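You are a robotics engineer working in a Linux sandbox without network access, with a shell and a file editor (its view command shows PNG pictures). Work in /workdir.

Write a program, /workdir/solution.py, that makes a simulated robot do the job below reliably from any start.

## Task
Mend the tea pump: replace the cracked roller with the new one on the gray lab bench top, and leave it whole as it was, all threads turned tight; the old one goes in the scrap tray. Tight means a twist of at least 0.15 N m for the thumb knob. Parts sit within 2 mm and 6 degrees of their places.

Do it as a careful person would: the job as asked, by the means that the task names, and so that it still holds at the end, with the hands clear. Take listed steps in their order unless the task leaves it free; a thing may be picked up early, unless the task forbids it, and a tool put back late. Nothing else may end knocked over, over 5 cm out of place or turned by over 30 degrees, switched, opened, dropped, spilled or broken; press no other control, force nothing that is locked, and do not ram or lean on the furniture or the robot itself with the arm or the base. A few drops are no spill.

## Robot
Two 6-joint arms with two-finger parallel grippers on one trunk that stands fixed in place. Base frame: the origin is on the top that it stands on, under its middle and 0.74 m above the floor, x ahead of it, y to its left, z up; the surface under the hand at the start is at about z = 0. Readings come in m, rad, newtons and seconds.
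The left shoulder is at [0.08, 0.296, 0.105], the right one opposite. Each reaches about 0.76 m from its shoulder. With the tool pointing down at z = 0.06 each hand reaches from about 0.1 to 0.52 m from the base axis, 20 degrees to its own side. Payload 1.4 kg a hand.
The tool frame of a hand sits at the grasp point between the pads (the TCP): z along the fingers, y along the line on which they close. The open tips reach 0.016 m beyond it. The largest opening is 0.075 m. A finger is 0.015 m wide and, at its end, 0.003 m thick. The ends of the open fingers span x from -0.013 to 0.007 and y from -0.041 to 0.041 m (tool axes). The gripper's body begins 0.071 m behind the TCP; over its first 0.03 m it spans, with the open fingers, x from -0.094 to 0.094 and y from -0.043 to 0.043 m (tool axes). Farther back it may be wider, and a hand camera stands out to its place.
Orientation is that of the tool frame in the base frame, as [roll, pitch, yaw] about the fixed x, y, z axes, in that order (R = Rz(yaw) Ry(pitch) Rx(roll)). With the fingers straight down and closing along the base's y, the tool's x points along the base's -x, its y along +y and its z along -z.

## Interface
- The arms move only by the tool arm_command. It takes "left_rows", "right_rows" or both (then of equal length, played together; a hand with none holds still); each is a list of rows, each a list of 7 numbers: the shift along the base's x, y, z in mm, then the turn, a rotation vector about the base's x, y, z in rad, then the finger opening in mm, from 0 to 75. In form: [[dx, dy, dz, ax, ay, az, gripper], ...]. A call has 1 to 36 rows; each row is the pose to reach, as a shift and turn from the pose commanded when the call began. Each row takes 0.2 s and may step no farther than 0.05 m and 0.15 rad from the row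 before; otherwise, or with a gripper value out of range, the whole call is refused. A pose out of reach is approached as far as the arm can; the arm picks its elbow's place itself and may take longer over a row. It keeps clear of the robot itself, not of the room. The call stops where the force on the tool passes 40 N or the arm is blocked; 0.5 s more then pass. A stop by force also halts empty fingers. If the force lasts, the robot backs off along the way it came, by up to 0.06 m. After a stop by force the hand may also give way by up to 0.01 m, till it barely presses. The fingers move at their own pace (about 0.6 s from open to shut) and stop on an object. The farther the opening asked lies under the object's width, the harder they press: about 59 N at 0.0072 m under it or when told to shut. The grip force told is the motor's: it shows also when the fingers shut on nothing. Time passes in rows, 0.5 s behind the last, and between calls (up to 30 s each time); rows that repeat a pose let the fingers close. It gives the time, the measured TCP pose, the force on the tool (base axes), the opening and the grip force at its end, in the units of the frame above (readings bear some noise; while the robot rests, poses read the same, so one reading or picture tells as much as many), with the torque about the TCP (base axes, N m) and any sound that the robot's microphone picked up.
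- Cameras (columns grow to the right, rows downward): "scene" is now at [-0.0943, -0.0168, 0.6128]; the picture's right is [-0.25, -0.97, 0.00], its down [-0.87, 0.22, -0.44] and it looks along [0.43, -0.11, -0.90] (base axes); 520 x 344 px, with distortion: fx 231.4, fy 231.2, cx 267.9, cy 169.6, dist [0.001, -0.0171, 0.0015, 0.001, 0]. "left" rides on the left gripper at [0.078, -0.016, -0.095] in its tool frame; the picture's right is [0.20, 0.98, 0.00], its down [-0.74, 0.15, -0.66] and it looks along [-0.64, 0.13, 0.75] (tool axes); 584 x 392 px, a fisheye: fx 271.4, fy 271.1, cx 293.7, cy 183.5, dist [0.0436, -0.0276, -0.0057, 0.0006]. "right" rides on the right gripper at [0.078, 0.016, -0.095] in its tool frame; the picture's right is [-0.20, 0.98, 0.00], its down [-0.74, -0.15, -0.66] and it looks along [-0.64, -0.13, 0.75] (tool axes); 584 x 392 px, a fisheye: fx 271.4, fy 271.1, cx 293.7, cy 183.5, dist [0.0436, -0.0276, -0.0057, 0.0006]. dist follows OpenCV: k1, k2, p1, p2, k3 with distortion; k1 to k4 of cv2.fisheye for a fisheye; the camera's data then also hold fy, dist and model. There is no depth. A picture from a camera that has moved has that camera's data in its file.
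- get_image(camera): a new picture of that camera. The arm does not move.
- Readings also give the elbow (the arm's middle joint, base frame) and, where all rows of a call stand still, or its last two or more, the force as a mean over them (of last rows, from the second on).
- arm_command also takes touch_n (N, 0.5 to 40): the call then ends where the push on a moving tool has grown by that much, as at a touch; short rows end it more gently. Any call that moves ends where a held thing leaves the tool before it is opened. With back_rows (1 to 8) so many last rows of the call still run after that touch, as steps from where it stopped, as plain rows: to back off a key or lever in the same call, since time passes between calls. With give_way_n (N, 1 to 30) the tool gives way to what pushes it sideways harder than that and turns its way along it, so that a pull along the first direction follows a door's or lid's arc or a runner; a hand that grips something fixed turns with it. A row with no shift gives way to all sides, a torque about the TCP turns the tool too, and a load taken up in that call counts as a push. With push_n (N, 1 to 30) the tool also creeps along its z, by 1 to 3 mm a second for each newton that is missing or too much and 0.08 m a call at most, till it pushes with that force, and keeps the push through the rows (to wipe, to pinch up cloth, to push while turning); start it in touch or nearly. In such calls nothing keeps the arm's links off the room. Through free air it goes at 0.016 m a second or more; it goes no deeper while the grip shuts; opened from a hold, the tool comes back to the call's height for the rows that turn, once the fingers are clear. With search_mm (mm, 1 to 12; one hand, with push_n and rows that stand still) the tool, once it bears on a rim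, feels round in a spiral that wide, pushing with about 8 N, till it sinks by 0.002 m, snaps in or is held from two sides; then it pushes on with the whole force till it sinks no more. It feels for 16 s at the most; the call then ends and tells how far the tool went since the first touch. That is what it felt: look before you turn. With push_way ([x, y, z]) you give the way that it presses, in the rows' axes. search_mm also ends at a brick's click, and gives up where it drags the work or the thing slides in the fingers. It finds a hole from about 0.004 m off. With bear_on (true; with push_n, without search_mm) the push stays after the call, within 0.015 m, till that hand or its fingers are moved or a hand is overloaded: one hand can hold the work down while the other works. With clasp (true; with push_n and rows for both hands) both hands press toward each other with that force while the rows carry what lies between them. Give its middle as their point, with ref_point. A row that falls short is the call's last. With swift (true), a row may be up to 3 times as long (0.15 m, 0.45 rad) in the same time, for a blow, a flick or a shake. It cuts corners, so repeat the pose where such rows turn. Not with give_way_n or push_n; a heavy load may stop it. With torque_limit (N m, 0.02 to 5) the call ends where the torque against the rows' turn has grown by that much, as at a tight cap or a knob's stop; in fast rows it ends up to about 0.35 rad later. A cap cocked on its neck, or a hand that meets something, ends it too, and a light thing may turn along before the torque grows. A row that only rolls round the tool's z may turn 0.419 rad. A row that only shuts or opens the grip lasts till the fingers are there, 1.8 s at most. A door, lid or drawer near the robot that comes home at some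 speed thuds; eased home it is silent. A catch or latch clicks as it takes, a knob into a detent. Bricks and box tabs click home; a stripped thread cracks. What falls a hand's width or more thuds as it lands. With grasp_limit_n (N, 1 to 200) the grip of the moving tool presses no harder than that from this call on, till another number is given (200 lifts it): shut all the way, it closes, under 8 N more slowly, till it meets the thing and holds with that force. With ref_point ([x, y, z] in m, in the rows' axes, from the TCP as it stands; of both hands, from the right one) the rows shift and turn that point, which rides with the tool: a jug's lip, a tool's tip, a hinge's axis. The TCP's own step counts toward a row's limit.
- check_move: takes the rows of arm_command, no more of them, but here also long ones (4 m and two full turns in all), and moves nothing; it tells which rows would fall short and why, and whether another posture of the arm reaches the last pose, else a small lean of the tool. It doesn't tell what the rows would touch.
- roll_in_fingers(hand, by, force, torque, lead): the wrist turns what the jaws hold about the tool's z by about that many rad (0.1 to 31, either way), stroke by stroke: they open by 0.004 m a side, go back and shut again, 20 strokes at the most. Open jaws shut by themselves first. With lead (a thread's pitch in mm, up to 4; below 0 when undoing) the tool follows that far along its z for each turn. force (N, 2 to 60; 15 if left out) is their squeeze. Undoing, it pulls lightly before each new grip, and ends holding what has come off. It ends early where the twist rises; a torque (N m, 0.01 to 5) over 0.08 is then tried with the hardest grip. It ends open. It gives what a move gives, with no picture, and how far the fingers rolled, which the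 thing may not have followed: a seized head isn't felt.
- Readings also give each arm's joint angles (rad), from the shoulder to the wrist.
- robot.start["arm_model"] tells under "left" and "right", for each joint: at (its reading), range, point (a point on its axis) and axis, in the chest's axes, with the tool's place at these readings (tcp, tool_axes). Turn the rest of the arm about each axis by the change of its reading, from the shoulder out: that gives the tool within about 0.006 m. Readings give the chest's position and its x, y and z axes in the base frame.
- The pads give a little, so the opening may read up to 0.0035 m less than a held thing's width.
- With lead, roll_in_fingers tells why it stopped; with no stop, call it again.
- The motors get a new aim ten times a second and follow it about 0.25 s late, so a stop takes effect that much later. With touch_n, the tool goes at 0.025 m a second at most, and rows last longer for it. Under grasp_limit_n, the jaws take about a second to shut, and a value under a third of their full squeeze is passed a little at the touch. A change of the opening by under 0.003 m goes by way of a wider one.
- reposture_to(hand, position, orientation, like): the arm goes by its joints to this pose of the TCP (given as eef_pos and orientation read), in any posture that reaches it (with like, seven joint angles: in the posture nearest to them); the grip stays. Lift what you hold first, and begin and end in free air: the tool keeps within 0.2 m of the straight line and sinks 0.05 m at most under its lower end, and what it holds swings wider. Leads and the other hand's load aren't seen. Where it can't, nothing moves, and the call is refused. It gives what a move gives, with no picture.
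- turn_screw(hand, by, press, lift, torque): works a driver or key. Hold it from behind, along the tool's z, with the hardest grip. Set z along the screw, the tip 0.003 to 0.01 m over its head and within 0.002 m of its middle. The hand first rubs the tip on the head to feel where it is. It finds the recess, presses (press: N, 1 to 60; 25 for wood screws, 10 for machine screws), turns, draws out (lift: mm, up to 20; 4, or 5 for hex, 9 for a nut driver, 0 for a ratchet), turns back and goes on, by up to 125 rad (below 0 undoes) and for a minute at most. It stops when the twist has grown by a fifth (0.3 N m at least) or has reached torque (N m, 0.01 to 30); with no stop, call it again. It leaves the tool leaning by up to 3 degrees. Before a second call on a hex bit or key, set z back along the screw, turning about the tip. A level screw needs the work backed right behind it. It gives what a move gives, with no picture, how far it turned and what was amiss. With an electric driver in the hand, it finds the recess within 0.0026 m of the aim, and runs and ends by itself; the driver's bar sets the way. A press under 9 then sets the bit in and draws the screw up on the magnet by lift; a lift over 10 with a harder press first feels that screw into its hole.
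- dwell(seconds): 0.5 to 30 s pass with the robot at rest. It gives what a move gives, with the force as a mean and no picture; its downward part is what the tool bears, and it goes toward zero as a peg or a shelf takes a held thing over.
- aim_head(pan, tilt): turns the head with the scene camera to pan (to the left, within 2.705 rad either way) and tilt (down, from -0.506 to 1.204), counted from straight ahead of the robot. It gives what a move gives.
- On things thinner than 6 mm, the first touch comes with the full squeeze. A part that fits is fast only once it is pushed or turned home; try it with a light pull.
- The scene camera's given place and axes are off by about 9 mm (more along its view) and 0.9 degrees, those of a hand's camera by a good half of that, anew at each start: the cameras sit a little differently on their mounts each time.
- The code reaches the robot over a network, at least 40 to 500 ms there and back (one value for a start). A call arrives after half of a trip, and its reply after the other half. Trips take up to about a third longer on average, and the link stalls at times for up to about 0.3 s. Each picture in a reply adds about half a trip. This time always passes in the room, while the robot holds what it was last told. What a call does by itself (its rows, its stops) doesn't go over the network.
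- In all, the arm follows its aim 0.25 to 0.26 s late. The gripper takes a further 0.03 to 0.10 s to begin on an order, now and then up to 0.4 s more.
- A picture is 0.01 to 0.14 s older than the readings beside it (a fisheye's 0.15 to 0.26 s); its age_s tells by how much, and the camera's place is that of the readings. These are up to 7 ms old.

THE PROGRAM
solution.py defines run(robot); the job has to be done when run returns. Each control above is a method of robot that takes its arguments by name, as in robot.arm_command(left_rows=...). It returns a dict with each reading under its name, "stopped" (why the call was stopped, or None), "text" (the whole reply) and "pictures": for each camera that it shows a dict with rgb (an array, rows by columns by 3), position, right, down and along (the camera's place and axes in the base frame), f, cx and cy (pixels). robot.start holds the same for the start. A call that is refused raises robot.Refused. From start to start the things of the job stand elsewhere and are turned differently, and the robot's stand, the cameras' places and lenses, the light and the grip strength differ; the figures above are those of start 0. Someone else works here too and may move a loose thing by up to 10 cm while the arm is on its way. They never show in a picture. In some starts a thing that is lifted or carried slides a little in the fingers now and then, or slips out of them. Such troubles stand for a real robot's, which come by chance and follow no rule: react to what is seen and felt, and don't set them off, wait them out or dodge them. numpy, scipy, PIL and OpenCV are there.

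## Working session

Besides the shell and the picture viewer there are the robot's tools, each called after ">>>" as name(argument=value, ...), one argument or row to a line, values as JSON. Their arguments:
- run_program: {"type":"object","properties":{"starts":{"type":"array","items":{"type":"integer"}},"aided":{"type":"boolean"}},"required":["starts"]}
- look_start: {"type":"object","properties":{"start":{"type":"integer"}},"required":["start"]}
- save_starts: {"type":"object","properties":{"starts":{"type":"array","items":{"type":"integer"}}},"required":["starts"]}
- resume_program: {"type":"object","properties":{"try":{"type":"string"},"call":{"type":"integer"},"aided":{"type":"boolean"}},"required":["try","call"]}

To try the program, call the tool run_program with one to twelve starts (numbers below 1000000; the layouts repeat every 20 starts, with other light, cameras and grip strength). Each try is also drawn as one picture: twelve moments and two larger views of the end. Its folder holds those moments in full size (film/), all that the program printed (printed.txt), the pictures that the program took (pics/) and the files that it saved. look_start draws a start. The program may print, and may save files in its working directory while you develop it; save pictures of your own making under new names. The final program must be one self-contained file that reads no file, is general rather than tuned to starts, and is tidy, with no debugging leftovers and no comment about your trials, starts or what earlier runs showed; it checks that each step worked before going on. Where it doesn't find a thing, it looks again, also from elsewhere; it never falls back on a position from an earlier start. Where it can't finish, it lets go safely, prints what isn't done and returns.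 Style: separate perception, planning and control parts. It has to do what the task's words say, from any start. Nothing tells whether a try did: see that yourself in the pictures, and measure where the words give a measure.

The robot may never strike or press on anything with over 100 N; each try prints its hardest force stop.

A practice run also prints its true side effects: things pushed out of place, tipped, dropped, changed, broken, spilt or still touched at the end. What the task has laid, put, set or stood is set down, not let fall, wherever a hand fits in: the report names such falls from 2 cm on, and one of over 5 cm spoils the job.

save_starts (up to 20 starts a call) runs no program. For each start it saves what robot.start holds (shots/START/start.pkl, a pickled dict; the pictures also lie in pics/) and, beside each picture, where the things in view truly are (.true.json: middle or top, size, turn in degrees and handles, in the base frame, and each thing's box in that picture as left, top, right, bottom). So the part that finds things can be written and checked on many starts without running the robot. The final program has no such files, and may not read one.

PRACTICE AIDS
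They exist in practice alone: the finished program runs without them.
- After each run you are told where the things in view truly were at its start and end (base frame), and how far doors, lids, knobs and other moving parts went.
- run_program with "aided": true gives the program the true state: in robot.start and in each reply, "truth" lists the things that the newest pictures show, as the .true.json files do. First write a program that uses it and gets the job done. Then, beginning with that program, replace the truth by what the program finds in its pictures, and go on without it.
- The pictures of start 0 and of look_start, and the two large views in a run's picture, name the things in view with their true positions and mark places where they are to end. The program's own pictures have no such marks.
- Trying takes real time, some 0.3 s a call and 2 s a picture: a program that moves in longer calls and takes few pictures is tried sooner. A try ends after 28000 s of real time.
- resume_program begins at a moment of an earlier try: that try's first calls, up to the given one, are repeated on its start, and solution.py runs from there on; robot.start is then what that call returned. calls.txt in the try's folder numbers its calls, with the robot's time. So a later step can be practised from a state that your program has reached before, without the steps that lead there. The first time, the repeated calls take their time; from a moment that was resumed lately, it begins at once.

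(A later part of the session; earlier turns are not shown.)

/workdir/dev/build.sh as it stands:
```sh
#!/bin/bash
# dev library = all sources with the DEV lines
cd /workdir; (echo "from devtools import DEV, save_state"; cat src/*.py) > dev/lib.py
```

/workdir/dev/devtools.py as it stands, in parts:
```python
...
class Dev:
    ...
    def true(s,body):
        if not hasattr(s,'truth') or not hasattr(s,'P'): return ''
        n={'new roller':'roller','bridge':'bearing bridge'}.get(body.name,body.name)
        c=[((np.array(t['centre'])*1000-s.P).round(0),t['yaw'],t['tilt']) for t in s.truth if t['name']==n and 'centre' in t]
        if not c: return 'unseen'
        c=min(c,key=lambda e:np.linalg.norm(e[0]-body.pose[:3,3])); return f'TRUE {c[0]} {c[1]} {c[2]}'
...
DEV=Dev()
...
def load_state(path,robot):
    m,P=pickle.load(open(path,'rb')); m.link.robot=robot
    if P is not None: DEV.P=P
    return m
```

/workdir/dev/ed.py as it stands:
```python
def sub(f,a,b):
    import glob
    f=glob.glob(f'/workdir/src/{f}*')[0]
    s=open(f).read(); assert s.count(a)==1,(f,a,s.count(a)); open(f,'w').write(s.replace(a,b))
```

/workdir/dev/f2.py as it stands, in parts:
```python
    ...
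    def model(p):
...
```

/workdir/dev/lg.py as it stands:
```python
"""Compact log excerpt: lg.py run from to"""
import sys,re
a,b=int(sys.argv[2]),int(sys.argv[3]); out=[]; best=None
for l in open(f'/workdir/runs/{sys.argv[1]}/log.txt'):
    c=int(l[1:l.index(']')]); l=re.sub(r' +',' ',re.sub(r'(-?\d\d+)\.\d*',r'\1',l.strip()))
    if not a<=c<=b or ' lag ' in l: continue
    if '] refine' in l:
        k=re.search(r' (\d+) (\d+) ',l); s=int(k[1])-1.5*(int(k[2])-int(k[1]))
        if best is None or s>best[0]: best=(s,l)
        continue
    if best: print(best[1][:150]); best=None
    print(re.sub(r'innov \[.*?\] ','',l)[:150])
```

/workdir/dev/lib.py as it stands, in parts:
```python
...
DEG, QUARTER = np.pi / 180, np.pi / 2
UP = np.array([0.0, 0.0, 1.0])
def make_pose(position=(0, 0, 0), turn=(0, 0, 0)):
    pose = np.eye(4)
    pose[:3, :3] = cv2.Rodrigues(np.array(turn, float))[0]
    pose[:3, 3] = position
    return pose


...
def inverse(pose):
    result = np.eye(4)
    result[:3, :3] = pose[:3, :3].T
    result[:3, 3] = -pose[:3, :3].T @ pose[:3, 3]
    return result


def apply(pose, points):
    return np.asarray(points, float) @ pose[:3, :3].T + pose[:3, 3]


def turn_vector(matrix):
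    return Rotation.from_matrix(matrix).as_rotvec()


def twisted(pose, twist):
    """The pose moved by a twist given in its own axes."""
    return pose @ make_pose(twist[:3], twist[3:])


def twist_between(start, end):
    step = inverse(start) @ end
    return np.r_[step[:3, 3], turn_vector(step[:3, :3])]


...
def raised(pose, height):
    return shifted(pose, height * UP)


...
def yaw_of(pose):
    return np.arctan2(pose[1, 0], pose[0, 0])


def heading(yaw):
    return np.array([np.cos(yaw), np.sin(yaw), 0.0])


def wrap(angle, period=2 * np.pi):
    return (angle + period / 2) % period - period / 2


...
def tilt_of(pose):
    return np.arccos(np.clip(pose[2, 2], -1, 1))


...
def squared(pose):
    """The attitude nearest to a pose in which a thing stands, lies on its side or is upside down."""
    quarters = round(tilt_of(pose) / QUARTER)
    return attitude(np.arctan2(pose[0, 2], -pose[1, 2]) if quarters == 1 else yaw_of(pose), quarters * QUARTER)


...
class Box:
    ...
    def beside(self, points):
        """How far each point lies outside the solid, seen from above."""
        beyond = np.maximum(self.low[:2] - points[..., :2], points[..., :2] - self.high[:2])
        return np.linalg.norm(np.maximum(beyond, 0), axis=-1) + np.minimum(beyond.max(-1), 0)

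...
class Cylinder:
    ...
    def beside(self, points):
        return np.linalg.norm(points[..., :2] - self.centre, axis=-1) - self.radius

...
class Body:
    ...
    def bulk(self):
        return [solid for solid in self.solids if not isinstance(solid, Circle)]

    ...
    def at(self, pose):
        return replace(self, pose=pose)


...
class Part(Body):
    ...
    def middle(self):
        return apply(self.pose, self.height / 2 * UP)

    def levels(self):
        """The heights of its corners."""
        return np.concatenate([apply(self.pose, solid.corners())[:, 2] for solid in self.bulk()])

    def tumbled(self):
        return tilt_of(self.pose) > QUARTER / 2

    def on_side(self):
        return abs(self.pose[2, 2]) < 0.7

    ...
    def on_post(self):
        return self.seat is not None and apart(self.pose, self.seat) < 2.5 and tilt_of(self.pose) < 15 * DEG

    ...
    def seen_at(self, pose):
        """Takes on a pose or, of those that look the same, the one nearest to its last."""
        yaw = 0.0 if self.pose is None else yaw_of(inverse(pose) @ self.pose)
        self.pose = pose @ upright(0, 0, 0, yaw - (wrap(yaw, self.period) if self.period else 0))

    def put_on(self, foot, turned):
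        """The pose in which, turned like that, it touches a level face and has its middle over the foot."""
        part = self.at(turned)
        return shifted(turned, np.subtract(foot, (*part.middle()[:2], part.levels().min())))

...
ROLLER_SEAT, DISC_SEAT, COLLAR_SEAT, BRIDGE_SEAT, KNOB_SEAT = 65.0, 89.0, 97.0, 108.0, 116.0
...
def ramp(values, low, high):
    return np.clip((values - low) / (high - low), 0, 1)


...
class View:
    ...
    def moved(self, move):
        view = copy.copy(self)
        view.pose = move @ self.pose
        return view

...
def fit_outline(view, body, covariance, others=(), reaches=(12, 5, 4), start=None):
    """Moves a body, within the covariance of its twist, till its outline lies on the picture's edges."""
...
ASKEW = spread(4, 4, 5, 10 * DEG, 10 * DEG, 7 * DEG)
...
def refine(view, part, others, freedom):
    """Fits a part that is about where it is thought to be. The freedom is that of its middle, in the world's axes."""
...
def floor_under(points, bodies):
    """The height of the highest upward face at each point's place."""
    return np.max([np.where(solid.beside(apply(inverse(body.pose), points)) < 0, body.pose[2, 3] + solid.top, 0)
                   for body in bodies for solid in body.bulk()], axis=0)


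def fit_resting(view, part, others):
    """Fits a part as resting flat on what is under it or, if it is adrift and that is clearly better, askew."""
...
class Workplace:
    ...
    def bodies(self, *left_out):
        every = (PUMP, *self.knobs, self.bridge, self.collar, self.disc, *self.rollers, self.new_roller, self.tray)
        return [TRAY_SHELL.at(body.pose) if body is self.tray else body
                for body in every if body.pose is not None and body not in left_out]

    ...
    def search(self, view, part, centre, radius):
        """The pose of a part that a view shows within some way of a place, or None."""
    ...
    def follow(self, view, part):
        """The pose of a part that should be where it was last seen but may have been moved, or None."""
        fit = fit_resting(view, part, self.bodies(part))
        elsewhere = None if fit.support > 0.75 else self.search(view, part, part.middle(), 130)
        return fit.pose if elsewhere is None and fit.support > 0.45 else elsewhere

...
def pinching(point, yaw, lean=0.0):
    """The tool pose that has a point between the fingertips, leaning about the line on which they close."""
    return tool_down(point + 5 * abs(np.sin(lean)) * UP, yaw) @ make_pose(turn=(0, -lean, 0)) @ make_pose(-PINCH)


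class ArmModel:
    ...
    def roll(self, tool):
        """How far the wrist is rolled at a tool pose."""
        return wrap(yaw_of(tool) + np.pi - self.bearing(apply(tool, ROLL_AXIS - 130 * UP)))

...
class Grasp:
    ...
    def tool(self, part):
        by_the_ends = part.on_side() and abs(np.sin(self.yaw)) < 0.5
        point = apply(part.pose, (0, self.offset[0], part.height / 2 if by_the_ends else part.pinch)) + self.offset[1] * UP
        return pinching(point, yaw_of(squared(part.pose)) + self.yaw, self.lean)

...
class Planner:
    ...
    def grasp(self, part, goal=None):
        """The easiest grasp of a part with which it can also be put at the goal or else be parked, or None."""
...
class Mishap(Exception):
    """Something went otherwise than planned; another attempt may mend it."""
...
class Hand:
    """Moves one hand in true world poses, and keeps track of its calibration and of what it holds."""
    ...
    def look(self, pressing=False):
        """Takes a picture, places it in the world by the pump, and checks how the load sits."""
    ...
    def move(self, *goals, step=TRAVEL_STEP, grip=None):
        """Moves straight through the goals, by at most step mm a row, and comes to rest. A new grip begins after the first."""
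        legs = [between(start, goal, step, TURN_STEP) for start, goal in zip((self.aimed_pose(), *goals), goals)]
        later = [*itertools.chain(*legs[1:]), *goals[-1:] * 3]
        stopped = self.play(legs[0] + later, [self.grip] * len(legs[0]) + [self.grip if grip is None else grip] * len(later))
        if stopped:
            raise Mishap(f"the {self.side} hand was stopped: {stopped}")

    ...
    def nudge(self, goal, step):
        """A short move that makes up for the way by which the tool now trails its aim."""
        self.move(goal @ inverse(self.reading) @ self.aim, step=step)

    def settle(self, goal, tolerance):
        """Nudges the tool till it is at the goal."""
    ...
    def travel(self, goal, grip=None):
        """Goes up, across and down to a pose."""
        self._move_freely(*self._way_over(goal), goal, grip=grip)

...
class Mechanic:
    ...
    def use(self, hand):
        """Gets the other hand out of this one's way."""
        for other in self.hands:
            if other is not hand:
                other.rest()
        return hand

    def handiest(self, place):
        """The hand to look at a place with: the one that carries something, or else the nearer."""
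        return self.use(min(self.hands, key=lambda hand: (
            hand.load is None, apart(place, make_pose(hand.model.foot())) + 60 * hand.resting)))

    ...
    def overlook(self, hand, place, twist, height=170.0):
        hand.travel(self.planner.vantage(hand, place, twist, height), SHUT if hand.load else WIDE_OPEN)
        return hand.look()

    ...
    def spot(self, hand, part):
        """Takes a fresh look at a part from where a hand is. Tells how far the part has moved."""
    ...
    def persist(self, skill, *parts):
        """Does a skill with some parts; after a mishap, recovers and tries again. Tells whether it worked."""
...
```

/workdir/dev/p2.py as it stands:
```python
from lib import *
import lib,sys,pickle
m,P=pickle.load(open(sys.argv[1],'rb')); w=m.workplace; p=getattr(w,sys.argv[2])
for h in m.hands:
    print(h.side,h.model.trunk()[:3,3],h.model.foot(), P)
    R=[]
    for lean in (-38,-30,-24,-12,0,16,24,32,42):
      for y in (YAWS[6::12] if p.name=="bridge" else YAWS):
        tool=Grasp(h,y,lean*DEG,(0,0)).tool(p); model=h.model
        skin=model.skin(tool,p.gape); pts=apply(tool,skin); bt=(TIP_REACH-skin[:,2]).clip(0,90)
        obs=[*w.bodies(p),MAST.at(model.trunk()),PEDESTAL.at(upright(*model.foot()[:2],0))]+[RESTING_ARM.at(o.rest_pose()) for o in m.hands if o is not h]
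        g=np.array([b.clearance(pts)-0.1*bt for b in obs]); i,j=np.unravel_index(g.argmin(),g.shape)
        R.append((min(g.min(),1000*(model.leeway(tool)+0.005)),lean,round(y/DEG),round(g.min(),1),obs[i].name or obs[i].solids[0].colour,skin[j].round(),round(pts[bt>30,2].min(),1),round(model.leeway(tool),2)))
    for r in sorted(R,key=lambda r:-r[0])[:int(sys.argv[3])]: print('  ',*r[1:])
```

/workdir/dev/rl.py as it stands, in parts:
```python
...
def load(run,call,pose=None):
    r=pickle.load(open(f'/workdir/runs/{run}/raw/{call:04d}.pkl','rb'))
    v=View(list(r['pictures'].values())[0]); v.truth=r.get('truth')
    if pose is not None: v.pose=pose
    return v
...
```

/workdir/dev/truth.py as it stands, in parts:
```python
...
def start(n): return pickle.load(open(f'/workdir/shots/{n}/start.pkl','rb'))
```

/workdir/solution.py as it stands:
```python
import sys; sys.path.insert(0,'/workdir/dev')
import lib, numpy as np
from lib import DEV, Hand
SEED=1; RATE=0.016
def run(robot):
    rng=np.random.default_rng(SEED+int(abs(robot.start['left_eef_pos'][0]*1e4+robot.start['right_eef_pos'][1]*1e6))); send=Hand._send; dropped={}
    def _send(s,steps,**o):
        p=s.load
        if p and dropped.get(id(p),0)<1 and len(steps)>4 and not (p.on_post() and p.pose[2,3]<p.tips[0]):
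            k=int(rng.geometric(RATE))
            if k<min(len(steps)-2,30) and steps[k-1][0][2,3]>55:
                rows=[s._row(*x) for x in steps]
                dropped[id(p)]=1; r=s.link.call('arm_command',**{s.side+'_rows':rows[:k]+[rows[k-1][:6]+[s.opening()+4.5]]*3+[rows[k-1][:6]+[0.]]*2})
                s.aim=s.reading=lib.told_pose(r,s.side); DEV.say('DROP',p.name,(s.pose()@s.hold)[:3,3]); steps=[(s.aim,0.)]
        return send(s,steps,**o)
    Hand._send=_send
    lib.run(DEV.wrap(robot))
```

View /workdir/v/a.png

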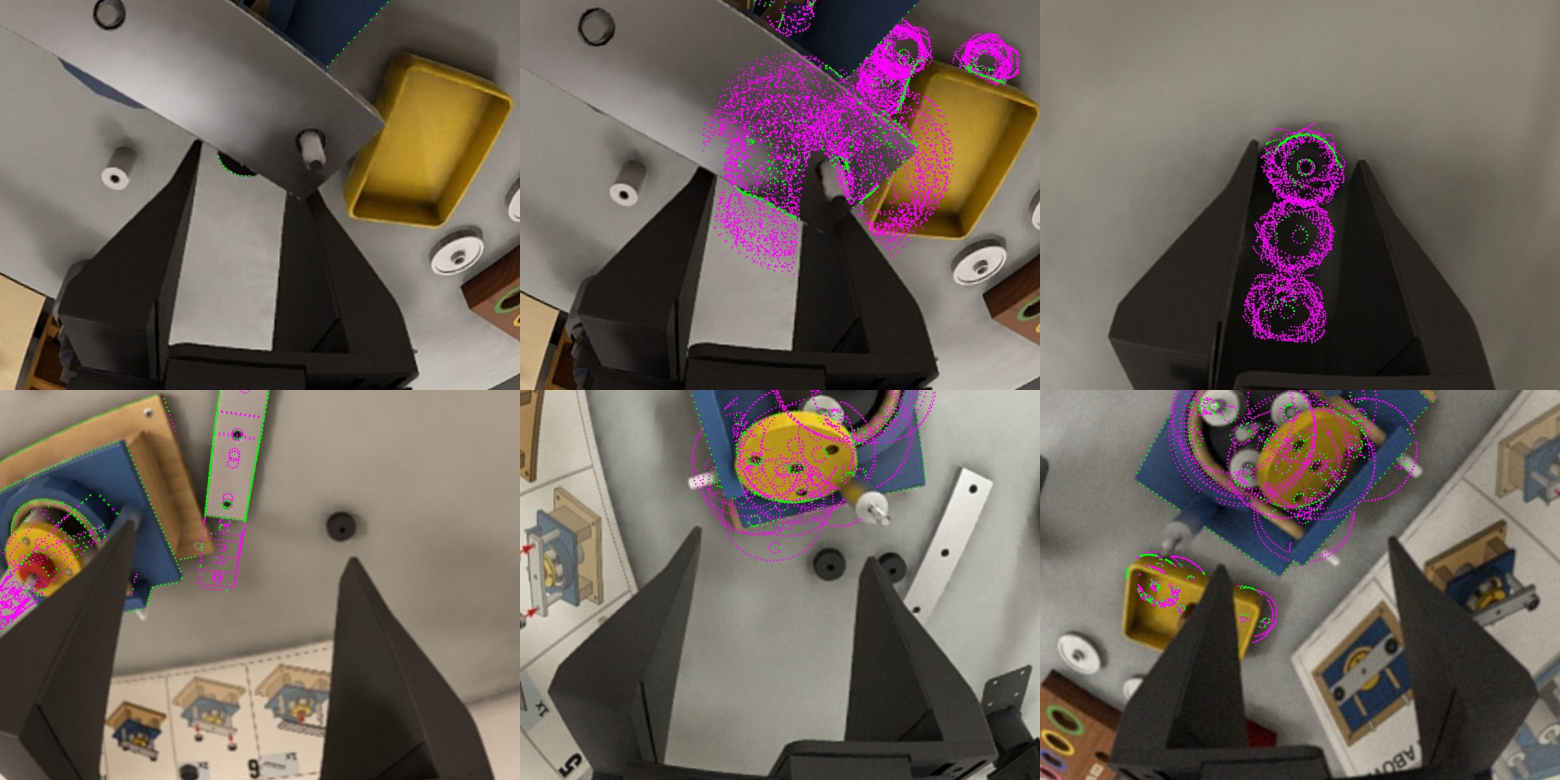

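```bash
cd /workdir/dev; python lg.py 025_start118 365 462 | grep -v "look\|settled\|hold\|down\|check_move" | tail -32 | cut -c1-110; sed -i 's/Grasp(h,y,lean\*DEG,(0,0))/Grasp(h,y,lean*DEG,(float(sys.argv[4]) if len(sys.argv)>4 else 0,0))/' p2.py; for o in 25 50; do python p2.py ../runs/025_start117/st/0328_mishap.pkl bridge 3 $o | head -4; done
```

```text
[398] refine thumb knob 54 68 0.0 [-112 96 7.32] -119 0.01 TRUE [-111 96 7.] -158 0
[399] took thumb knob 22 [-0.38 0. 0.42]
[401] release [ 0. -56 116 0. 0. 14] 0.22
[410] thread [ 0.42 0.27 -0.95 0.42 -0.71 0.06] [ 0.33 -55 124] [0.5 1.7 2.6]
[412] spiral [ 1.22 0.2 -4.77 0.22 -0.61 -0.09] [ 1.13 -55 120] [-0.7 -0.4 -0.8]
[413] spin 1041 23 [-0.81 -0.13 -3.7 -0.04 -0.33 -0.53] [0.4 0.2 1.8] 0.04
[414] spin 1050 23 [-0.32 -0.08 -4.11 -0.24 -0.32 -0.7 ] [-1.2 0.4 1.7] 0.05
[415] pull 0.81 [-1.6 -1. -5.4]
[416] spin 1062 23 [-0.9 0.02 -0.09 0.19 -0.05 -0.7 ] [0.2 1.1 1.4] 0.06
[417] spin 1071 23 [ 0.12 -0.24 0.35 0.26 0.06 -0.65] [0.2 0. 0.7] 0.01
[418] spin 1081 23 [-0.95 -0.07 -0.25 0.31 -0.17 -0.59] [ 0.5 -0.9 0.8] 0.04
[419] spin 1090 23 [-0.79 -0.02 -0.73 0.19 -0.39 -0.53] [-0.2 0.6 1.2] 0.02
[420] spin 1099 23 [ 0.06 -0.04 -0.45 0.26 -0.06 -0.53] [ 0.7 -0.1 0.7] 0.0
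[421] spin 1108 23 [-0.48 -0.1 -0.42 0.34 -0.17 -0.31] [ 0.1 -1.5 1.1] -0.01
[422] spin 1118 23 [-0.17 -0.11 -0.47 0.3 0.17 -0.82] [ 0.6 -0.3 0.1] 0.0
[426] tighten 41 0.04 54 [ 0.68 -1.05 -0.35 0.01 0.24 -1. ]
[427] tighten 22 0.15 54 [ 0.5 -1.13 -0.42 0.04 0.39 -1.53]
[428] tighten 13 0.19 53 [ 0.36 -1.31 -0.45 -0.05 0.23 -1.92]
[429] tighten 4.93 0.25 53 [ 0.24 -1.48 -0.39 -0.09 0.15 -2.58]
[430] tighten -1.73 0.26 53 [-0.07 -1.42 -0.31 -0.15 0.11 -2.53]
[431] tighten -8.17 0.3 54 [-0.49 -1.31 -0.32 -0.15 0.08 -2.76]
[432] tighten -13 0.37 54 [-0.75 -1.09 -0.37 -0.19 -0.08 -3.26]
[436] refine thumb knob 62 68 0.0 [ 0.16 -56 123] 15 0.16 TRUE [ 0. -56 123] -69 0
[436] ===== fitting the thumb knob [] 1141 cpu 50
[438] plan thumb knob ('left', 15, 16, (0, 0)) 2.45
[440] plan thumb knob ('left', 15, 16, (0, 0)) 2.45
[443] MISHAP the thumb knob is not where it was
[447] refine thumb knob 13 30 0.0 [-276 -15 7.13] -0.04 0.0 TRUE [-362 11 12] -167 84
[455] refine thumb knob 26 58 0.0 [ 437 -147 7.66] 0.0 0.0 TRUE [ 0. -56 123] -69 0
[457] refine thumb knob 26 60 0.0 [ 236 -432 6.99] -0.01 0.01 TRUE [ 0. -56 123] -69 0
[461] refine thumb knob 28 61 0.0 [ 238 -331 7.66] -0.01 0.01 TRUE [ 0. -56 123] -69 0
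[462] MISHAP the way is out of the left hand's reach
left [-274.64  -74.38   -0.1 ] [-213.66  225.25   63.99] [285.  75.   0.]
   16 270 -0.2 pump [-94. -45. -68.] 33.3 0.51
   0 270 -2.6 pump [-70. -48. -64.] 34.8 0.67
   -12 270 -9.0 pump [-71. -46. -56.] 27.6 0.5
left [-274.64  -74.38   -0.1 ] [-213.66  225.25   63.99] [285.  75.   0.]
   0 270 -0.2 pump [-94. -45. -68.] 34.8 0.64
   -12 270 -3.5 pump [-78. -48. -64.] 27.6 0.51
   -24 270 -13.0 pump [-94. -45. -68.] 19.5 0.36
```

```bash
cd /workdir; sed -n '/^class Outline/,$p;' src/30* | head -150
```

```text
(no output)
```

```bash
cd /workdir/dev; python - <<'E'
from ed import sub
sub('20','''        """How far each world point is from the body."""
        local = apply(inverse(self.pose), points)
        return np.min([np.maximum(solid.beside(local), np.maximum(solid.foot - local[..., 2], local[..., 2] - solid.top))
                       for solid in self.bulk()], axis=0)
''','''        """How far each world point is from the body and, if that is upright, from the room under it."""
        local = apply(inverse(self.pose), points)
        level, depth = local[..., 2], np.inf if tilt_of(self.pose) < 10 * DEG else 0.0
        return np.min([np.maximum(solid.beside(local), np.maximum(solid.foot - depth - level, level - solid.top))
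                       for solid in self.bulk()], axis=0)
''')
sub('50','''NO_ROOM = 100.0  # the cost of a parking place that is not clear
''','''NO_ROOM = 100.0  # the cost of a parking place that is not clear
CLOSE_SHAVE = 30.0  # the cost of a pose that does not keep the usual distance from things
TRIED_BEFORE = 5.0  # the cost of a grasp like one that has come to nothing
''')
sub('50','''        if gaps.min() < 0.3 or points''','''        if (gaps + 0.06 * behind_tips).min() < 0.3 or points''')
sub('50','''        return crowding + 2''','''        crowding += CLOSE_SHAVE - 3 * gaps.min() if gaps.min() < 0 else 0.0
        return crowding + 2''')
sub('50','''        best, least = None, np.inf
''','''        best, least = None, np.inf if goal is None else CLOSE_SHAVE
''')
sub('50','''        self.workplace, self.hands = workplace, hands
''','''        self.workplace, self.hands = workplace, hands
        self.failures = []  # tool poses at which a grasp has come to nothing
''')
sub('50','''        return crowding + 2 * ramp(leeway, 0.1, 0) + 0.15 * model.roll(tool) ** 2 + 1.5 * ramp(reach, 380, 500)''',
'''        repeats = sum(ramp(difference(tool, failure), 30, 0) for failure in self.failures)
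        return (crowding + TRIED_BEFORE * repeats + 2 * ramp(leeway, 0.1, 0)
                + 0.15 * model.roll(tool) ** 2 + 1.5 * ramp(reach, 380, 500))''')
sub('10','''def level_grid(''','''def difference(first, second):
    """How unlike two poses are, in mm; a turn counts with the way of a point 30 mm from its axis."""
    return np.linalg.norm(twist_between(first, second) * (1, 1, 1, 30, 30, 30))


def level_grid(''')
sub('10','import copy\n','import contextlib\nimport copy\n')
sub('70','''    def spot(self, hand, part):
        """Takes a fresh look at a part from where a hand is. Tells how far the part has moved."""
        view, last = hand.look(), part.pose
        pose = last if part.on_post() else self.workplace.follow(view, part)
        if pose is None:
            raise Mishap(f"the {part.name} is not where it was")
        part.seen_at(pose)
        return np.linalg.norm(twist_between(last, part.pose) * (1, 1, 1, 30, 30, 30))
''','''    def spot(self, hand, part, may_be_hidden=False):
        """Takes a fresh look at a part from where a hand is. Tells how far the part has moved."""
        view, last = hand.look(), part.pose
        pose = last if part.on_post() else self.workplace.follow(view, part)
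        if pose is not None:
            part.seen_at(pose)
        elif not may_be_hidden:
            raise Mishap(f"the {part.name} is not where it was")
        return difference(last, part.pose)
''')
sub('70','''            pose = self.workplace.search(self.overlook(self.handiest(place), place, twist), part, place[:3, 3], 180)
            if pose is not None:
                return part.seen_at(pose)
''','''            with contextlib.suppress(OutOfReach):
                pose = self.workplace.search(self.overlook(self.handiest(place), place, twist), part, place[:3, 3], 180)
                if pose is not None:
                    return part.seen_at(pose)
''')
sub('60','''class Link:''','''class OutOfReach(Mishap):
    """A move has not been begun because the arm could not follow it."""


class Link:''')
sub('60','''raise Mishap(f"the way is out of''','''raise OutOfReach(f"the way is out of''')
sub('70','''            hand = self.use(grasp.hand)
            above = part.levels().max() - apply(part.pose, part.pinch * UP)[2] + 10
            high = max(above, BRIDGE_SEAT + 8 - part.pose[2, 3]) if part.on_post() else 60
            hand.travel(raised(grasp.tool(part), high), part.gape)
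            if self.spot(hand, part) > 8:
                continue
            hand.move(raised(grasp.tool(part), above), step=12)
            if self.spot(hand, part) > 8:
                continue
            hand.settle(raised(grasp.tool(part), above), 2.0)
            hand.nudge(grasp.tool(part), 4)
            if part.on_post() or self.spot(hand, part) < 4:
                hand.settle(grasp.tool(part), 0.9)
                return grasp
        raise Mishap(f"the {part.name} keeps moving")
''','''            self.planner.failures.append(grasp.tool(part))
            if self.approach(part, grasp):
                return grasp
        raise Mishap(f"the {part.name} keeps moving")

    def approach(self, part, grasp):
        """Lowers open fingers round a part, with looks on the way. Tells whether the part has stayed put."""
        hand = self.use(grasp.hand)
        above = part.levels().max() - apply(part.pose, part.pinch * UP)[2] + 10
        high = max(above, BRIDGE_SEAT + 8 - part.pose[2, 3]) if part.on_post() else 60
        hand.travel(raised(grasp.tool(part), high), part.gape)
        if self.spot(hand, part) > 8:
            return False
        hand.move(raised(grasp.tool(part), above), step=12)
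        if self.spot(hand, part) > 8:
            return False
        hand.settle(raised(grasp.tool(part), above), 2.0)
        hand.nudge(grasp.tool(part), 4)
        if not part.on_post() and self.spot(hand, part, may_be_hidden=True) > 4:
            return False
        hand.settle(grasp.tool(part), 0.9)
        return True
''')
sub('70','''        hand.look()
        return grasp

    def fetch''','''        hand.look()
        self.planner.failures.clear()
        return grasp

    def fetch''')
sub('50','''        return pinching(point, yaw_of(squared(part.pose)) + self.yaw, self.lean)
''','''        square = squared(part.pose)
        slant = turn_vector(part.pose[:3, :3] @ square[:3, :3].T) * part.askew()
        return make_pose(point, slant) @ pinching(np.zeros(3), yaw_of(square) + self.yaw, self.lean)
''')
sub('20','''    def on_side(self):''','''    def askew(self):
        return tilt_of(self.pose) > 8 * DEG and not self.tumbled()

    def on_side(self):''')
sub('50','''2 * ramp(leeway, 0.1, 0)
''','''2 * ramp(leeway, 0.1, 0) + 10 * abs(tool[2, 1])
''')
E
bash build.sh; sed -n '/^@dataclass/,$p' ../src/30* | sed -n '/^class Fit/,/^def match_colours/p' | head -90
```

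```text
class Fit:
    pose: np.ndarray
    covariance: np.ndarray
    matched: int = 0
    traced: int = 0
    holes: float = 0.0  # the matched share of the holes' outlines

    @property
    def support(self):
        return self.matched / max(self.traced, 1)

    @property
    def evidence(self):
        return self.matched - 1.5 * (self.traced - self.matched)


def cast_rays(bodies, eye, rays):
    """How far each ray runs to each solid, and the solids' colours; the bench comes last."""
    hits = []
    for body in bodies:
        into = inverse(body.pose)
        hits += [solid.distance(apply(into, eye), rays @ into[:3, :3].T) for solid in body.solids]
    colours = [solid.colour for body in bodies for solid in body.solids]
    return np.array(hits + [np.full(len(rays), 1e5)]), np.array(colours + ["bench"])


def trace(view, body, others):
    """The outline points of a body that are in sight and border on another colour."""
    eye = apply(inverse(body.pose), view.pose[:3, 3])
    outlines = [(number, solid.outline(eye)) for number, solid in enumerate(body.solids) if solid.traced]
    points, tangents, outward = (np.concatenate([outline[k] for _, outline in outlines]) for k in range(3))
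    owner = np.concatenate([np.full(len(outline[0]), number) for number, outline in outlines])
    depth = np.linalg.norm(points - eye, axis=1)
    keep = np.ones(len(points), bool)
    for side in (-2.0, 0.0, 2.5):
        rays = unit(points + outward * (side * depth / view.focal[0])[:, None] - eye)
        hits, colours = cast_rays((body, *others), view.pose[:3, 3], rays @ body.pose[:3, :3].T)
        hits[owner, np.arange(len(points))] = np.inf
        keep &= hits.min(0) > depth - 1 - 1.5 * abs(side)
    behind = colours[hits.argmin(0)]
    keep &= (behind != colours[owner]) & (behind != "steel") & view.sees(apply(body.pose, points))
    pixels = view.project(apply(body.pose, points))
    along = unit(view.project(apply(body.pose, points + 0.1 * tangents)) - pixels)
    normals = np.c_[-along[:, 1], along[:, 0]]
    normals *= np.sign((normals * (view.project(apply(body.pose, points + 0.1 * outward)) - pixels)).sum(1))[:, None]
    return Edges(points[keep], pixels[keep], normals[keep], colours[owner][keep], np.nonzero(keep)[0])


def edge_profiles(view, edges, steps):
    """Across each outline point: the picture's gradient, and how much it looks like that edge."""
    pixels = edges.pixels[:, None] + steps[None, :, None] * edges.normals[:, None]
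    along = edges.normals[:, None, ::-1] * (1, -1)
    rgb = sum(sample(view.rgb, pixels + side * along) for side in (-1, 0, 1)) / 3
    slope = ndimage.gaussian_filter1d(rgb, 0.7 / PROFILE_STEP, axis=1, order=1) / PROFILE_STEP
    gradient = np.linalg.norm(slope, axis=2)
    score = gradient / (gradient + 3 + 0.06 * rgb.mean(2))
    for colour in set(edges.colours) & set(view.colours):
        rows = edges.colours == colour
        match = sample(view.colours[colour], pixels[rows])
        fall = -ndimage.gaussian_filter1d(match, 1.5 / PROFILE_STEP, axis=1, order=1) / PROFILE_STEP
        score[rows] *= ramp(fall, 0.01, 0.1)
    return gradient, score * sample(view.usable, pixels)


def edge_jacobian(view, pose, edges):
    """Pixels that each outline point moves outward for a unit of each twist of the body."""
    columns = []
    for twist in np.diag([0.01] * 3 + [1e-4] * 3):
        moved = view.project(apply(twisted(pose, twist), edges.points))
        columns.append(((moved - edges.pixels) * edges.normals).sum(1) / twist.sum())
    return np.array(columns).T


def best_trial(score, jacobian, covariance, reach):
    """Of many twists drawn from the covariance, the one that puts most outline points on edges."""
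    trials = TRIAL_TWISTS @ np.linalg.cholesky(covariance).T
    trials *= min(1.3, reach / 2.5 / np.std(trials[:200] @ jacobian.T))
    smooth = ndimage.gaussian_filter1d(score, reach / 12 / PROFILE_STEP, axis=1)
    smooth[:, [0, -1]] = 0
    places = np.clip(np.round((trials @ jacobian.T + reach) / PROFILE_STEP).astype(int), 0, score.shape[1] - 1)
    return trials[smooth[np.arange(len(jacobian)), places].sum(1).argmax()]


def fit_outline(view, body, covariance, others=(), reaches=(12, 5, 4), start=None):
    """Moves a body, within the covariance of its twist, till its outline lies on the picture's edges."""
    prior = np.linalg.inv(covariance)
    result = Fit(body.pose if start is None else start, covariance)
    for reach in reaches:
        edges = trace(view, body.at(result.pose), others)
        if len(edges.points) < 8:
```

```bash
cd /workdir/dev; python - <<'E'
from ed import sub
sub('35','''    fit = fit_outline(view, part, covariance, others, (10, 4, 3))
    if part.period''','''    fit = fit_outline(view, part, covariance, others, (20, 10, 4, 3) if freedom is ASKEW and part.period else (10, 4, 3))
    if part.period''')
sub('35','''    return [part.put_on(foot, turned) for foot in feet[np.abs(floor_under(feet, others) - feet[:, 2]) < 0.25]
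            for turned in turns]
''','''    poses = [part.put_on(foot, turned) for foot in feet[np.abs(floor_under(feet, others) - feet[:, 2]) < 0.25]
             for turned in turns]
    if part.tumbles:
        return poses
    slants = [(0, 0, 0, *(30 * DEG * heading(yaw))) for yaw in np.arange(8) * 45 * DEG]
    return poses + [twisted(pose, slant) for pose in poses for slant in slants]
''')
sub('35','''    foot = (*part.middle()[:2], floor_under(part.middle(), others) if part.adrift else 0.0)
''','''    if part.askew():
        return refine(view, part, others, ASKEW)
    foot = (*part.middle()[:2], floor_under(part.middle(), others) if part.adrift else 0.0)
''')
E
bash build.sh; cat > rs.py <<'E'
"""Replays searches: rs.py run state part calls..."""
from lib import *
import pickle,sys,time,glob,os,copy
run,st,name=sys.argv[1:4]; DEV.quiet=True
m0,P=pickle.load(open(f'../runs/{run}/st/{int(st):04d}_mishap.pkl','rb')); DEV.P=P
for c in range(int(sys.argv[4]),int(sys.argv[5])+1):
    f=f'../runs/{run}/raw/{c:04d}.pkl'
    if not os.path.exists(f): continue
    r=pickle.load(open(f,'rb')); side=list(r['pictures'])[0]
    if side=='scene': continue
    m=m0; w=m.workplace; p=eval('w.'+name); p.adrift=True
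    class R:
        Refused=KeyError
        def get_image(s,camera): return r
    m.link.robot=R(); h=m.hands[side=='right']; DEV.truth=r['truth']; v=h.look(); t=time.time()
    q=w.search(v,p,h.pose()[:3,3],180); s='None'
    if q is not None: F=fit_resting(v,p.at(q),w.bodies(p)); s=f'{p.at(q).middle().round()} tilt {tilt_of(q)/DEG:.0f} {F.matched}/{F.traced}'
    print(c,h.pose()[:3,3].round(),s,DEV.true(p),f'{time.time()-t:.0f}s',flush=True)
E
python rs.py 025_start127 176 disc 177 195; python rs.py 025_start131 239 disc 240 250
```

```text
180 [  1.  16. 168.] [26. 34. 87.] tilt 40 99/100 TRUE [25. 34. 86.] -55.0 40 10s
182 [  4.  17. 169.] [26. 34. 85.] tilt 40 97/98 TRUE [25. 34. 86.] -55.0 40 11s
184 [  4.  15. 171.] [25. 34. 87.] tilt 40 125/129 TRUE [25. 34. 86.] -55.0 40 10s
188 [ 44.  -6. 172.] [26. 34. 86.] tilt 40 118/122 TRUE [25. 34. 86.] -55.0 40 8s
190 [   8. -181.  170.] None TRUE [25. 34. 86.] -55.0 40 3s
192 [  -8. -167.  172.] [25. 33. 88.] tilt 39 71/81 TRUE [25. 34. 86.] -55.0 40 15s
195 [ 40.  63. 138.] [24. 33. 89.] tilt 41 137/139 TRUE [25. 34. 86.] -55.0 40 8s
244 [  1.  -0. 170.] [30.  3. 83.] tilt 46 92/97 TRUE [30.  3. 82.] -100.0 46 14s
246 [  1.   2. 170.] [30.  3. 84.] tilt 47 120/134 TRUE [30.  3. 82.] -100.0 46 8s
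248 [ -0.   1. 170.] [31.  3. 82.] tilt 46 85/90 TRUE [30.  3. 82.] -100.0 46 15s
```

```bash
cd /workdir/dev; python - <<'E'
from ed import sub
sub('20','return tilt_of(self.pose) > QUARTER / 2','return bool(self.tumbles) and tilt_of(self.pose) > QUARTER / 2')
sub('20','return abs(self.pose[2, 2]) < 0.7','return self.tumbled() and tilt_of(self.pose) < 1.5 * QUARTER')
sub('50','''        square = squared(part.pose)
        slant = turn_vector(part.pose[:3, :3] @ square[:3, :3].T) * part.askew()
        return make_pose(point, slant) @ pinching(np.zeros(3), yaw_of(square) + self.yaw, self.lean)
''','''        turn = turn_vector(part.pose[:3, :3]) if part.askew() else yaw_of(squared(part.pose)) * UP
        return make_pose(point, turn) @ pinching(np.zeros(3), self.yaw, self.lean)
''')
s=open('rs.py').read()
s+='''    if q is not None and len(sys.argv)>6:
        Hand.may_go=lambda s,g:True; m.planner.failures=[]; p.seen_at(q); DEV.quiet=False; m.planner.grasp(p); m.link.robot=None; pickle.dump((m,P),open('/tmp/x.pkl','wb'))
'''
open('rs.py','w').write(s)
E
bash build.sh; python rs.py 025_start127 176 disc 180 180 p; python p2.py /tmp/x.pkl disc 3; python rs.py 025_start131 239 disc 244 244 p;  python p2.py /tmp/x.pkl disc 3;  python rs.py 025_start117 324 bridge 328 328 p
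```

```text
180 [  1.  16. 168.] [26. 34. 87.] tilt 40 99/100 TRUE [25. 34. 86.] -55.0 40 7s
[0] plan rotor disc ('left', 330, 8, (0, 0)) 12.19
left [-227.94  125.92   -0.18] [-164.06  424.87   63.91] [ 235. -125.    0.]
   16 345 4.4 pump [-7. 36. 16.] 85.4 0.73
   24 345 4.2 pump [ 6. 33.  4.] 88.3 0.67
   32 345 3.2 pump [ 6. 33.  0.] 87.7 0.62
right [-239.24  123.75   -0.17] [-181.93 -176.93   63.95] [ 235. -125.    0.]
   32 345 3.2 pump [ 6. 33.  0.] 87.7 0.0
   42 345 1.5 pump [ 6. 33. -2.] 86.2 0.17
   -38 150 -1.8 pump [-23. -33.  -2.] 69.9 0.0
244 [  1.  -0. 170.] [30.  3. 83.] tilt 46 92/97 TRUE [30.  3. 82.] -100.0 46 11s
[0] plan rotor disc ('right', 60, 32, (0, 0)) 20.99
left [-234.1    75.3    -0.06] [-174.26  375.21   64.04] [235. -75.   0.]
   42 45 0.2 pump [-12.  37.  10.] 107.3 0.1
   42 30 -4.8 pump [-12.  33.  10.] 100.1 0.29
   42 15 -5.1 pump [-9. 33. 10.] 91.7 0.43
right [-222.12   76.75   -0.15] [-164.86 -223.9    63.77] [235. -75.   0.]
   42 60 5.3 pump [-12. -37.  10.] 110.5 0.29
   32 60 2.2 pump [-15. -37.   6.] 103.0 0.16
   24 60 1.1 pump [-18. -38.   4.] 96.5 0.04
328 [-17. 135. 170.] [-17. 128.   5.] tilt 0 102/116 TRUE [-16. 128.   4.] -22.0 0 7s
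[0] plan bridge ('left', 270, 0, (50, 0)) 42.6
```

```bash
cd /workdir/dev; cat > driver_res.py <<'E'
import sys; sys.path.insert(0,'/workdir/dev')
import lib, devtools, glob, pickle, os, numpy as np
from lib import DEV
RUNS='/workdir/runs/025*'; COUNT=1
def run(robot):
    def miss(f):
        r=pickle.load(open(f,'rb'))[0].link.readings
        return sum(np.abs(np.subtract(r[k],robot.start[k])).sum() for k in ('left_eef_pos','right_eef_pos'))+1e-3*abs(r['time_s']-robot.start['time_s'])
    f=min(glob.glob(RUNS+'/st/*mishap.pkl'),key=miss); print(f[14:],round(miss(f),4))
    first=sum('mishap' not in g and g<f for g in glob.glob(os.path.dirname(f)+'/*'))
    r=DEV.wrap(robot); m=devtools.load_state(f,r); m.planner.failures=[]
    M=lib.Mechanic; lib.Mechanic=lambda robot:(setattr(lib,'Mechanic',M),m)[1]
    def steps(m,s): m.persist(m.recover,*s[first][2:]); return s[first:first+COUNT]
    DEV.steps=steps
    lib.run(r)
E
cp driver_res.py ../solution.py
```

```text
(no output)
```

>>> resume_program(
  try="025_start127",
  call=176,
  aided=true,
)

```text
start 127: the program ran to its end; ended at 695 s after 47 calls; force stops 0; side effects: none; picture: runs/026_start127/film.png
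truly, at the start (base frame, m): roller middle [0.184, 0.128, 0.012], turned -130.0 degrees; rotor disc middle [0.235, -0.125, 0.093], turned -90.0 degrees; bearing bridge middle [0.235, -0.125, 0.112], turned -90.0 degrees; thumb knob middle [0.235, -0.069, 0.123], turned -90.0 degrees; thumb knob middle [0.235, -0.181, 0.123], turned -90.0 degrees; cracked roller middle [0.216, -0.125, 0.077], turned -90.0 degrees; scrap tray top [0.233, -0.32, 0.004], turned -74.0 degrees; scrap tray middle [0.233, -0.32, 0.013], turned -74.0 degrees; sample cup middle [0.385, -0.433, 0.049], turned -90.0 degrees; cup lid middle [0.28, -0.427, 0.007], turned -90.0 degrees; cup lid middle [0.193, -0.427, 0.007], turned -90.0 degrees; sample cup middle [0.385, -0.508, 0.049], turned -90.0 degrees; leaflet middle [0.484, -0.132, 0.133], turned -98.0 degrees; sample cup middle [0.385, -0.583, 0.049], turned -90.0 degrees; tasting board middle [0.235, -0.645, 0.016], turned -90.0 degrees; sample cup middle [0.385, -0.658, 0.049], turned -90.0 degrees
truly, at the end (base frame, m): roller middle [0.184, 0.128, 0.012], turned -130.0 degrees; roller middle [0.244, -0.141, 0.077], turned -90.0 degrees; roller middle [0.244, -0.109, 0.077], turned -65.0 degrees; rotor disc middle [0.267, 0.083, 0.004], turned -122.0 degrees; bearing bridge middle [0.156, 0.019, 0.004], turned -120.0 degrees; shaft collar middle [0.124, -0.141, 0.005], turned 30.0 degrees; thumb knob middle [0.203, 0.02, 0.007], turned -101.0 degrees; thumb knob middle [0.25, 0.004, 0.007], turned -92.0 degrees; cracked roller middle [0.216, -0.125, 0.077], turned -90.0 degrees; scrap tray top [0.233, -0.32, 0.004], turned -74.0 degrees; scrap tray middle [0.233, -0.32, 0.013], turned -74.0 degrees; cup lid middle [0.28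, -0.427, 0.007], turned -90.0 degrees; cup lid middle [0.193, -0.427, 0.007], turned -90.0 degrees; sample cup middle [0.385, -0.433, 0.049], turned -90.0 degrees; sample cup middle [0.385, -0.508, 0.049], turned -90.0 degrees; leaflet middle [0.484, -0.132, 0.133], turned -98.0 degrees
025_start127/st/0176_mishap.pkl 0.0007
Setback: the fingers shut to 0.0 mm instead of on the rotor disc.
The pump is mended.
```

>>> resume_program(
  try="025_start131",
  call=239,
  aided=true,
)

```text
start 131: the program ran to its end; ended at 751 s after 58 calls; force stops 0; side effects: none; picture: runs/027_start131/film.png
truly, at the start (base frame, m): roller middle [0.306, 0.084, 0.012], turned -102.0 degrees; rotor disc middle [0.235, -0.075, 0.093], turned -90.0 degrees; bearing bridge middle [0.235, -0.075, 0.112], turned -90.0 degrees; thumb knob middle [0.235, -0.019, 0.123], turned -90.0 degrees; thumb knob middle [0.235, -0.131, 0.123], turned -90.0 degrees; cracked roller middle [0.216, -0.075, 0.077], turned -90.0 degrees; scrap tray top [0.269, -0.242, 0.004], turned -73.0 degrees; sample cup middle [0.385, -0.383, 0.049], turned -90.0 degrees; sample cup middle [0.385, -0.458, 0.049], turned -90.0 degrees; scrap tray middle [0.269, -0.242, 0.013], turned -73.0 degrees; cup lid middle [0.28, -0.377, 0.007], turned -90.0 degrees; sample cup middle [0.385, -0.533, 0.049], turned -90.0 degrees; cup lid middle [0.193, -0.377, 0.007], turned -90.0 degrees; leaflet middle [0.455, -0.015, 0.133], turned -88.0 degrees; sample cup middle [0.385, -0.608, 0.049], turned -90.0 degrees; leaflet middle [0.579, -0.595, 0.133], turned -90.0 degrees
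truly, at the end (base frame, m): roller middle [0.216, -0.075, 0.077], turned -73.0 degrees; roller middle [0.244, -0.091, 0.077], turned -90.0 degrees; rotor disc middle [0.235, -0.075, 0.093], turned -91.0 degrees; bearing bridge middle [0.14, 0.038, 0.004], turned -90.0 degrees; shaft collar middle [0.106, -0.091, 0.005], turned -91.0 degrees; thumb knob middle [0.187, 0.069, 0.007], turned -104.0 degrees; thumb knob middle [0.251, 0.052, 0.007], turned 21.0 degrees; cracked roller middle [0.272, -0.242, 0.016], turned -135.0 degrees; scrap tray top [0.269, -0.242, 0.004], turned -73.0 degrees; cup lid middle [0.28, -0.377, 0.007], turned -90.0 degrees; scrap tray middle [0.269, -0.242, 0.013], turned -73.0 degrees; sample cup middle [0.385, -0.383, 0.049], turned -90.0 degrees; cup lid middle [0.193, -0.377, 0.007], turned -90.0 degrees; sample cup middle [0.385, -0.458, 0.049], turned -90.0 degrees; sample cup middle [0.385, -0.533, 0.049], turned -90.0 degrees; tasting board middle [0.235, -0.595, 0.016], turned -90.0 degrees
025_start131/st/0239_mishap.pkl 0.0004
The pump is mended.
```

>>> resume_program(
  try="025_start116",
  call=50,
  aided=true,
)

```text
start 116: the program ran to its end; ended at 314 s after 36 calls; force stops 0; side effects: none; picture: runs/028_start116/film.png
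truly, at the start (base frame, m): roller middle [0.431, 0.157, 0.012], turned -76.0 degrees; rotor disc middle [0.285, 0.075, 0.093], turned -90.0 degrees; bearing bridge middle [0.285, 0.075, 0.112], turned -90.0 degrees; thumb knob middle [0.285, 0.131, 0.123], turned -90.0 degrees; thumb knob middle [0.285, 0.019, 0.123], turned -90.0 degrees; cracked roller middle [0.266, 0.075, 0.077], turned -90.0 degrees; scrap tray top [0.286, -0.071, 0.004], turned -88.0 degrees; sample cup middle [0.435, -0.308, 0.049], turned -90.0 degrees; sample cup middle [0.435, -0.233, 0.049], turned -90.0 degrees; sample cup middle [0.435, -0.383, 0.049], turned -90.0 degrees; cup lid middle [0.33, -0.227, 0.007], turned -90.0 degrees; sample cup middle [0.435, -0.458, 0.049], turned -90.0 degrees; cup lid middle [0.243, -0.227, 0.007], turned -90.0 degrees; tasting board middle [0.285, -0.445, 0.016], turned -90.0 degrees; leaflet middle [0.596, 0.153, 0.133], turned -98.0 degrees; leaflet middle [0.629, -0.445, 0.133], turned -90.0 degrees
truly, at the end (base frame, m): roller middle [0.431, 0.157, 0.012], turned -76.0 degrees; roller middle [0.294, 0.059, 0.077], turned -90.0 degrees; roller middle [0.294, 0.091, 0.077], turned -90.0 degrees; rotor disc middle [0.285, 0.075, 0.093], turned -90.0 degrees; bearing bridge middle [0.285, 0.075, 0.112], turned -90.0 degrees; shaft collar middle [0.285, 0.075, 0.102], turned -90.0 degrees; thumb knob middle [0.328, 0.3, 0.012], turned -1.0 degrees; thumb knob middle [0.285, 0.019, 0.123], turned -90.0 degrees; cracked roller middle [0.266, 0.075, 0.077], turned -90.0 degrees; scrap tray top [0.286, -0.071, 0.004], turned -88.0 degrees; cup lid middle [0.243, -0.227, 0.007], turned -90.0 degrees; cup lid middle [0.33, -0.227, 0.007],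 turned -90.0 degrees; tasting board middle [0.285, -0.445, 0.016], turned -90.0 degrees; sample cup middle [0.435, -0.308, 0.049], turned -90.0 degrees; sample cup middle [0.435, -0.233, 0.049], turned -90.0 degrees; sample cup middle [0.435, -0.383, 0.049], turned -90.0 degrees
025_start116/st/0050_mishap.pkl 0.0011
The pump is mended.
```

>>> resume_program(
  try="025_start113",
  call=100,
  aided=true,
)

```text
start 113: the program ran to its end; ended at 427 s after 27 calls; force stops 0; side effects: none; picture: runs/029_start113/film.png
truly, at the start (base frame, m): roller middle [0.159, 0.051, 0.012], turned -124.0 degrees; rotor disc middle [0.285, 0.075, 0.093], turned -90.0 degrees; bearing bridge middle [0.285, 0.075, 0.112], turned -90.0 degrees; thumb knob middle [0.285, 0.131, 0.123], turned -90.0 degrees; thumb knob middle [0.285, 0.019, 0.123], turned -90.0 degrees; cracked roller middle [0.266, 0.075, 0.077], turned -90.0 degrees; scrap tray top [0.289, -0.097, 0.004], turned -62.0 degrees; sample cup middle [0.435, -0.308, 0.049], turned -90.0 degrees; sample cup middle [0.435, -0.233, 0.049], turned -90.0 degrees; sample cup middle [0.435, -0.383, 0.049], turned -90.0 degrees; cup lid middle [0.33, -0.227, 0.007], turned -90.0 degrees; sample cup middle [0.435, -0.458, 0.049], turned -90.0 degrees; cup lid middle [0.243, -0.227, 0.007], turned -90.0 degrees; tasting board middle [0.285, -0.445, 0.016], turned -90.0 degrees; scrap tray middle [0.289, -0.097, 0.013], turned -62.0 degrees; leaflet middle [0.557, 0.084, 0.133], turned -88.0 degrees
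truly, at the end (base frame, m): roller middle [0.159, 0.051, 0.012], turned -124.0 degrees; roller middle [0.294, 0.059, 0.077], turned -90.0 degrees; roller middle [0.294, 0.091, 0.077], turned -90.0 degrees; rotor disc middle [0.285, 0.075, 0.093], turned -90.0 degrees; bearing bridge middle [0.285, 0.075, 0.112], turned -90.0 degrees; shaft collar middle [0.285, 0.075, 0.102], turned -90.0 degrees; thumb knob middle [0.284, 0.234, 0.007], turned -47.0 degrees; thumb knob middle [0.172, -0.02, 0.007], turned 121.0 degrees; cracked roller middle [0.266, 0.075, 0.077], turned -90.0 degrees; scrap tray top [0.289, -0.097, 0.004], turned -62.0 degrees; cup lid middle [0.243, -0.227, 0.007], turned -90.0 degrees; cup lid middle [0.33, -0.227, 0.007], turned -90.0 degrees; tasting board middle [0.285, -0.445, 0.016], turned -90.0 degrees; sample cup middle [0.435, -0.308, 0.049], turned -90.0 degrees; sample cup middle [0.435, -0.233, 0.049], turned -90.0 degrees; sample cup middle [0.435, -0.383, 0.049], turned -90.0 degrees
025_start113/st/0100_mishap.pkl 0.0006
The pump is mended.
```

>>> resume_program(
  try="025_start117",
  call=324,
  aided=true,
)

```text
start 117: the program ran to its end; ended at 888 s after 72 calls; force stops 0; side effects: none; picture: runs/030_start117/film.png
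truly, at the start (base frame, m): roller middle [0.137, 0.209, 0.012], turned -82.0 degrees; rotor disc middle [0.285, 0.075, 0.093], turned -90.0 degrees; bearing bridge middle [0.285, 0.075, 0.112], turned -90.0 degrees; thumb knob middle [0.285, 0.131, 0.123], turned -90.0 degrees; thumb knob middle [0.285, 0.019, 0.123], turned -90.0 degrees; cracked roller middle [0.266, 0.075, 0.077], turned -90.0 degrees; scrap tray top [0.205, -0.083, 0.004], turned -113.0 degrees; sample cup middle [0.435, -0.308, 0.049], turned -90.0 degrees; sample cup middle [0.435, -0.233, 0.049], turned -90.0 degrees; sample cup middle [0.435, -0.383, 0.049], turned -90.0 degrees; cup lid middle [0.33, -0.227, 0.007], turned -90.0 degrees; sample cup middle [0.435, -0.458, 0.049], turned -90.0 degrees; cup lid middle [0.243, -0.227, 0.007], turned -90.0 degrees; tasting board middle [0.285, -0.445, 0.016], turned -90.0 degrees; leaflet middle [0.629, -0.445, 0.133], turned -90.0 degrees; reusable straw middle [0.445, -0.558, 0.055], turned -90.0 degrees
truly, at the end (base frame, m): roller middle [0.266, 0.075, 0.077], turned 128.0 degrees; roller middle [0.295, 0.059, 0.077], turned -90.0 degrees; roller middle [0.295, 0.092, 0.077], turned -90.0 degrees; rotor disc middle [0.285, 0.075, 0.093], turned -90.0 degrees; bearing bridge middle [0.285, 0.075, 0.112], turned -90.0 degrees; thumb knob middle [0.172, 0.074, 0.007], turned -132.0 degrees; thumb knob middle [0.36, 0.267, 0.007], turned 41.0 degrees; cracked roller middle [0.207, -0.083, 0.016], turned 90.0 degrees; scrap tray top [0.205, -0.083, 0.004], turned -113.0 degrees; cup lid middle [0.243, -0.227, 0.007], turned -90.0 degrees; cup lid middle [0.33, -0.227, 0.007], turned -90.0 degrees; tasting board middle [0.285, -0.445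, 0.016], turned -90.0 degrees; sample cup middle [0.435, -0.308, 0.049], turned -90.0 degrees; sample cup middle [0.435, -0.233, 0.049], turned -90.0 degrees; sample cup middle [0.435, -0.383, 0.049], turned -90.0 degrees; scrap tray middle [0.205, -0.083, 0.013], turned -113.0 degrees
025_start117/st/0324_mishap.pkl 0.0007
Setback: something is in the way under the bridge.
The pump is mended.
```

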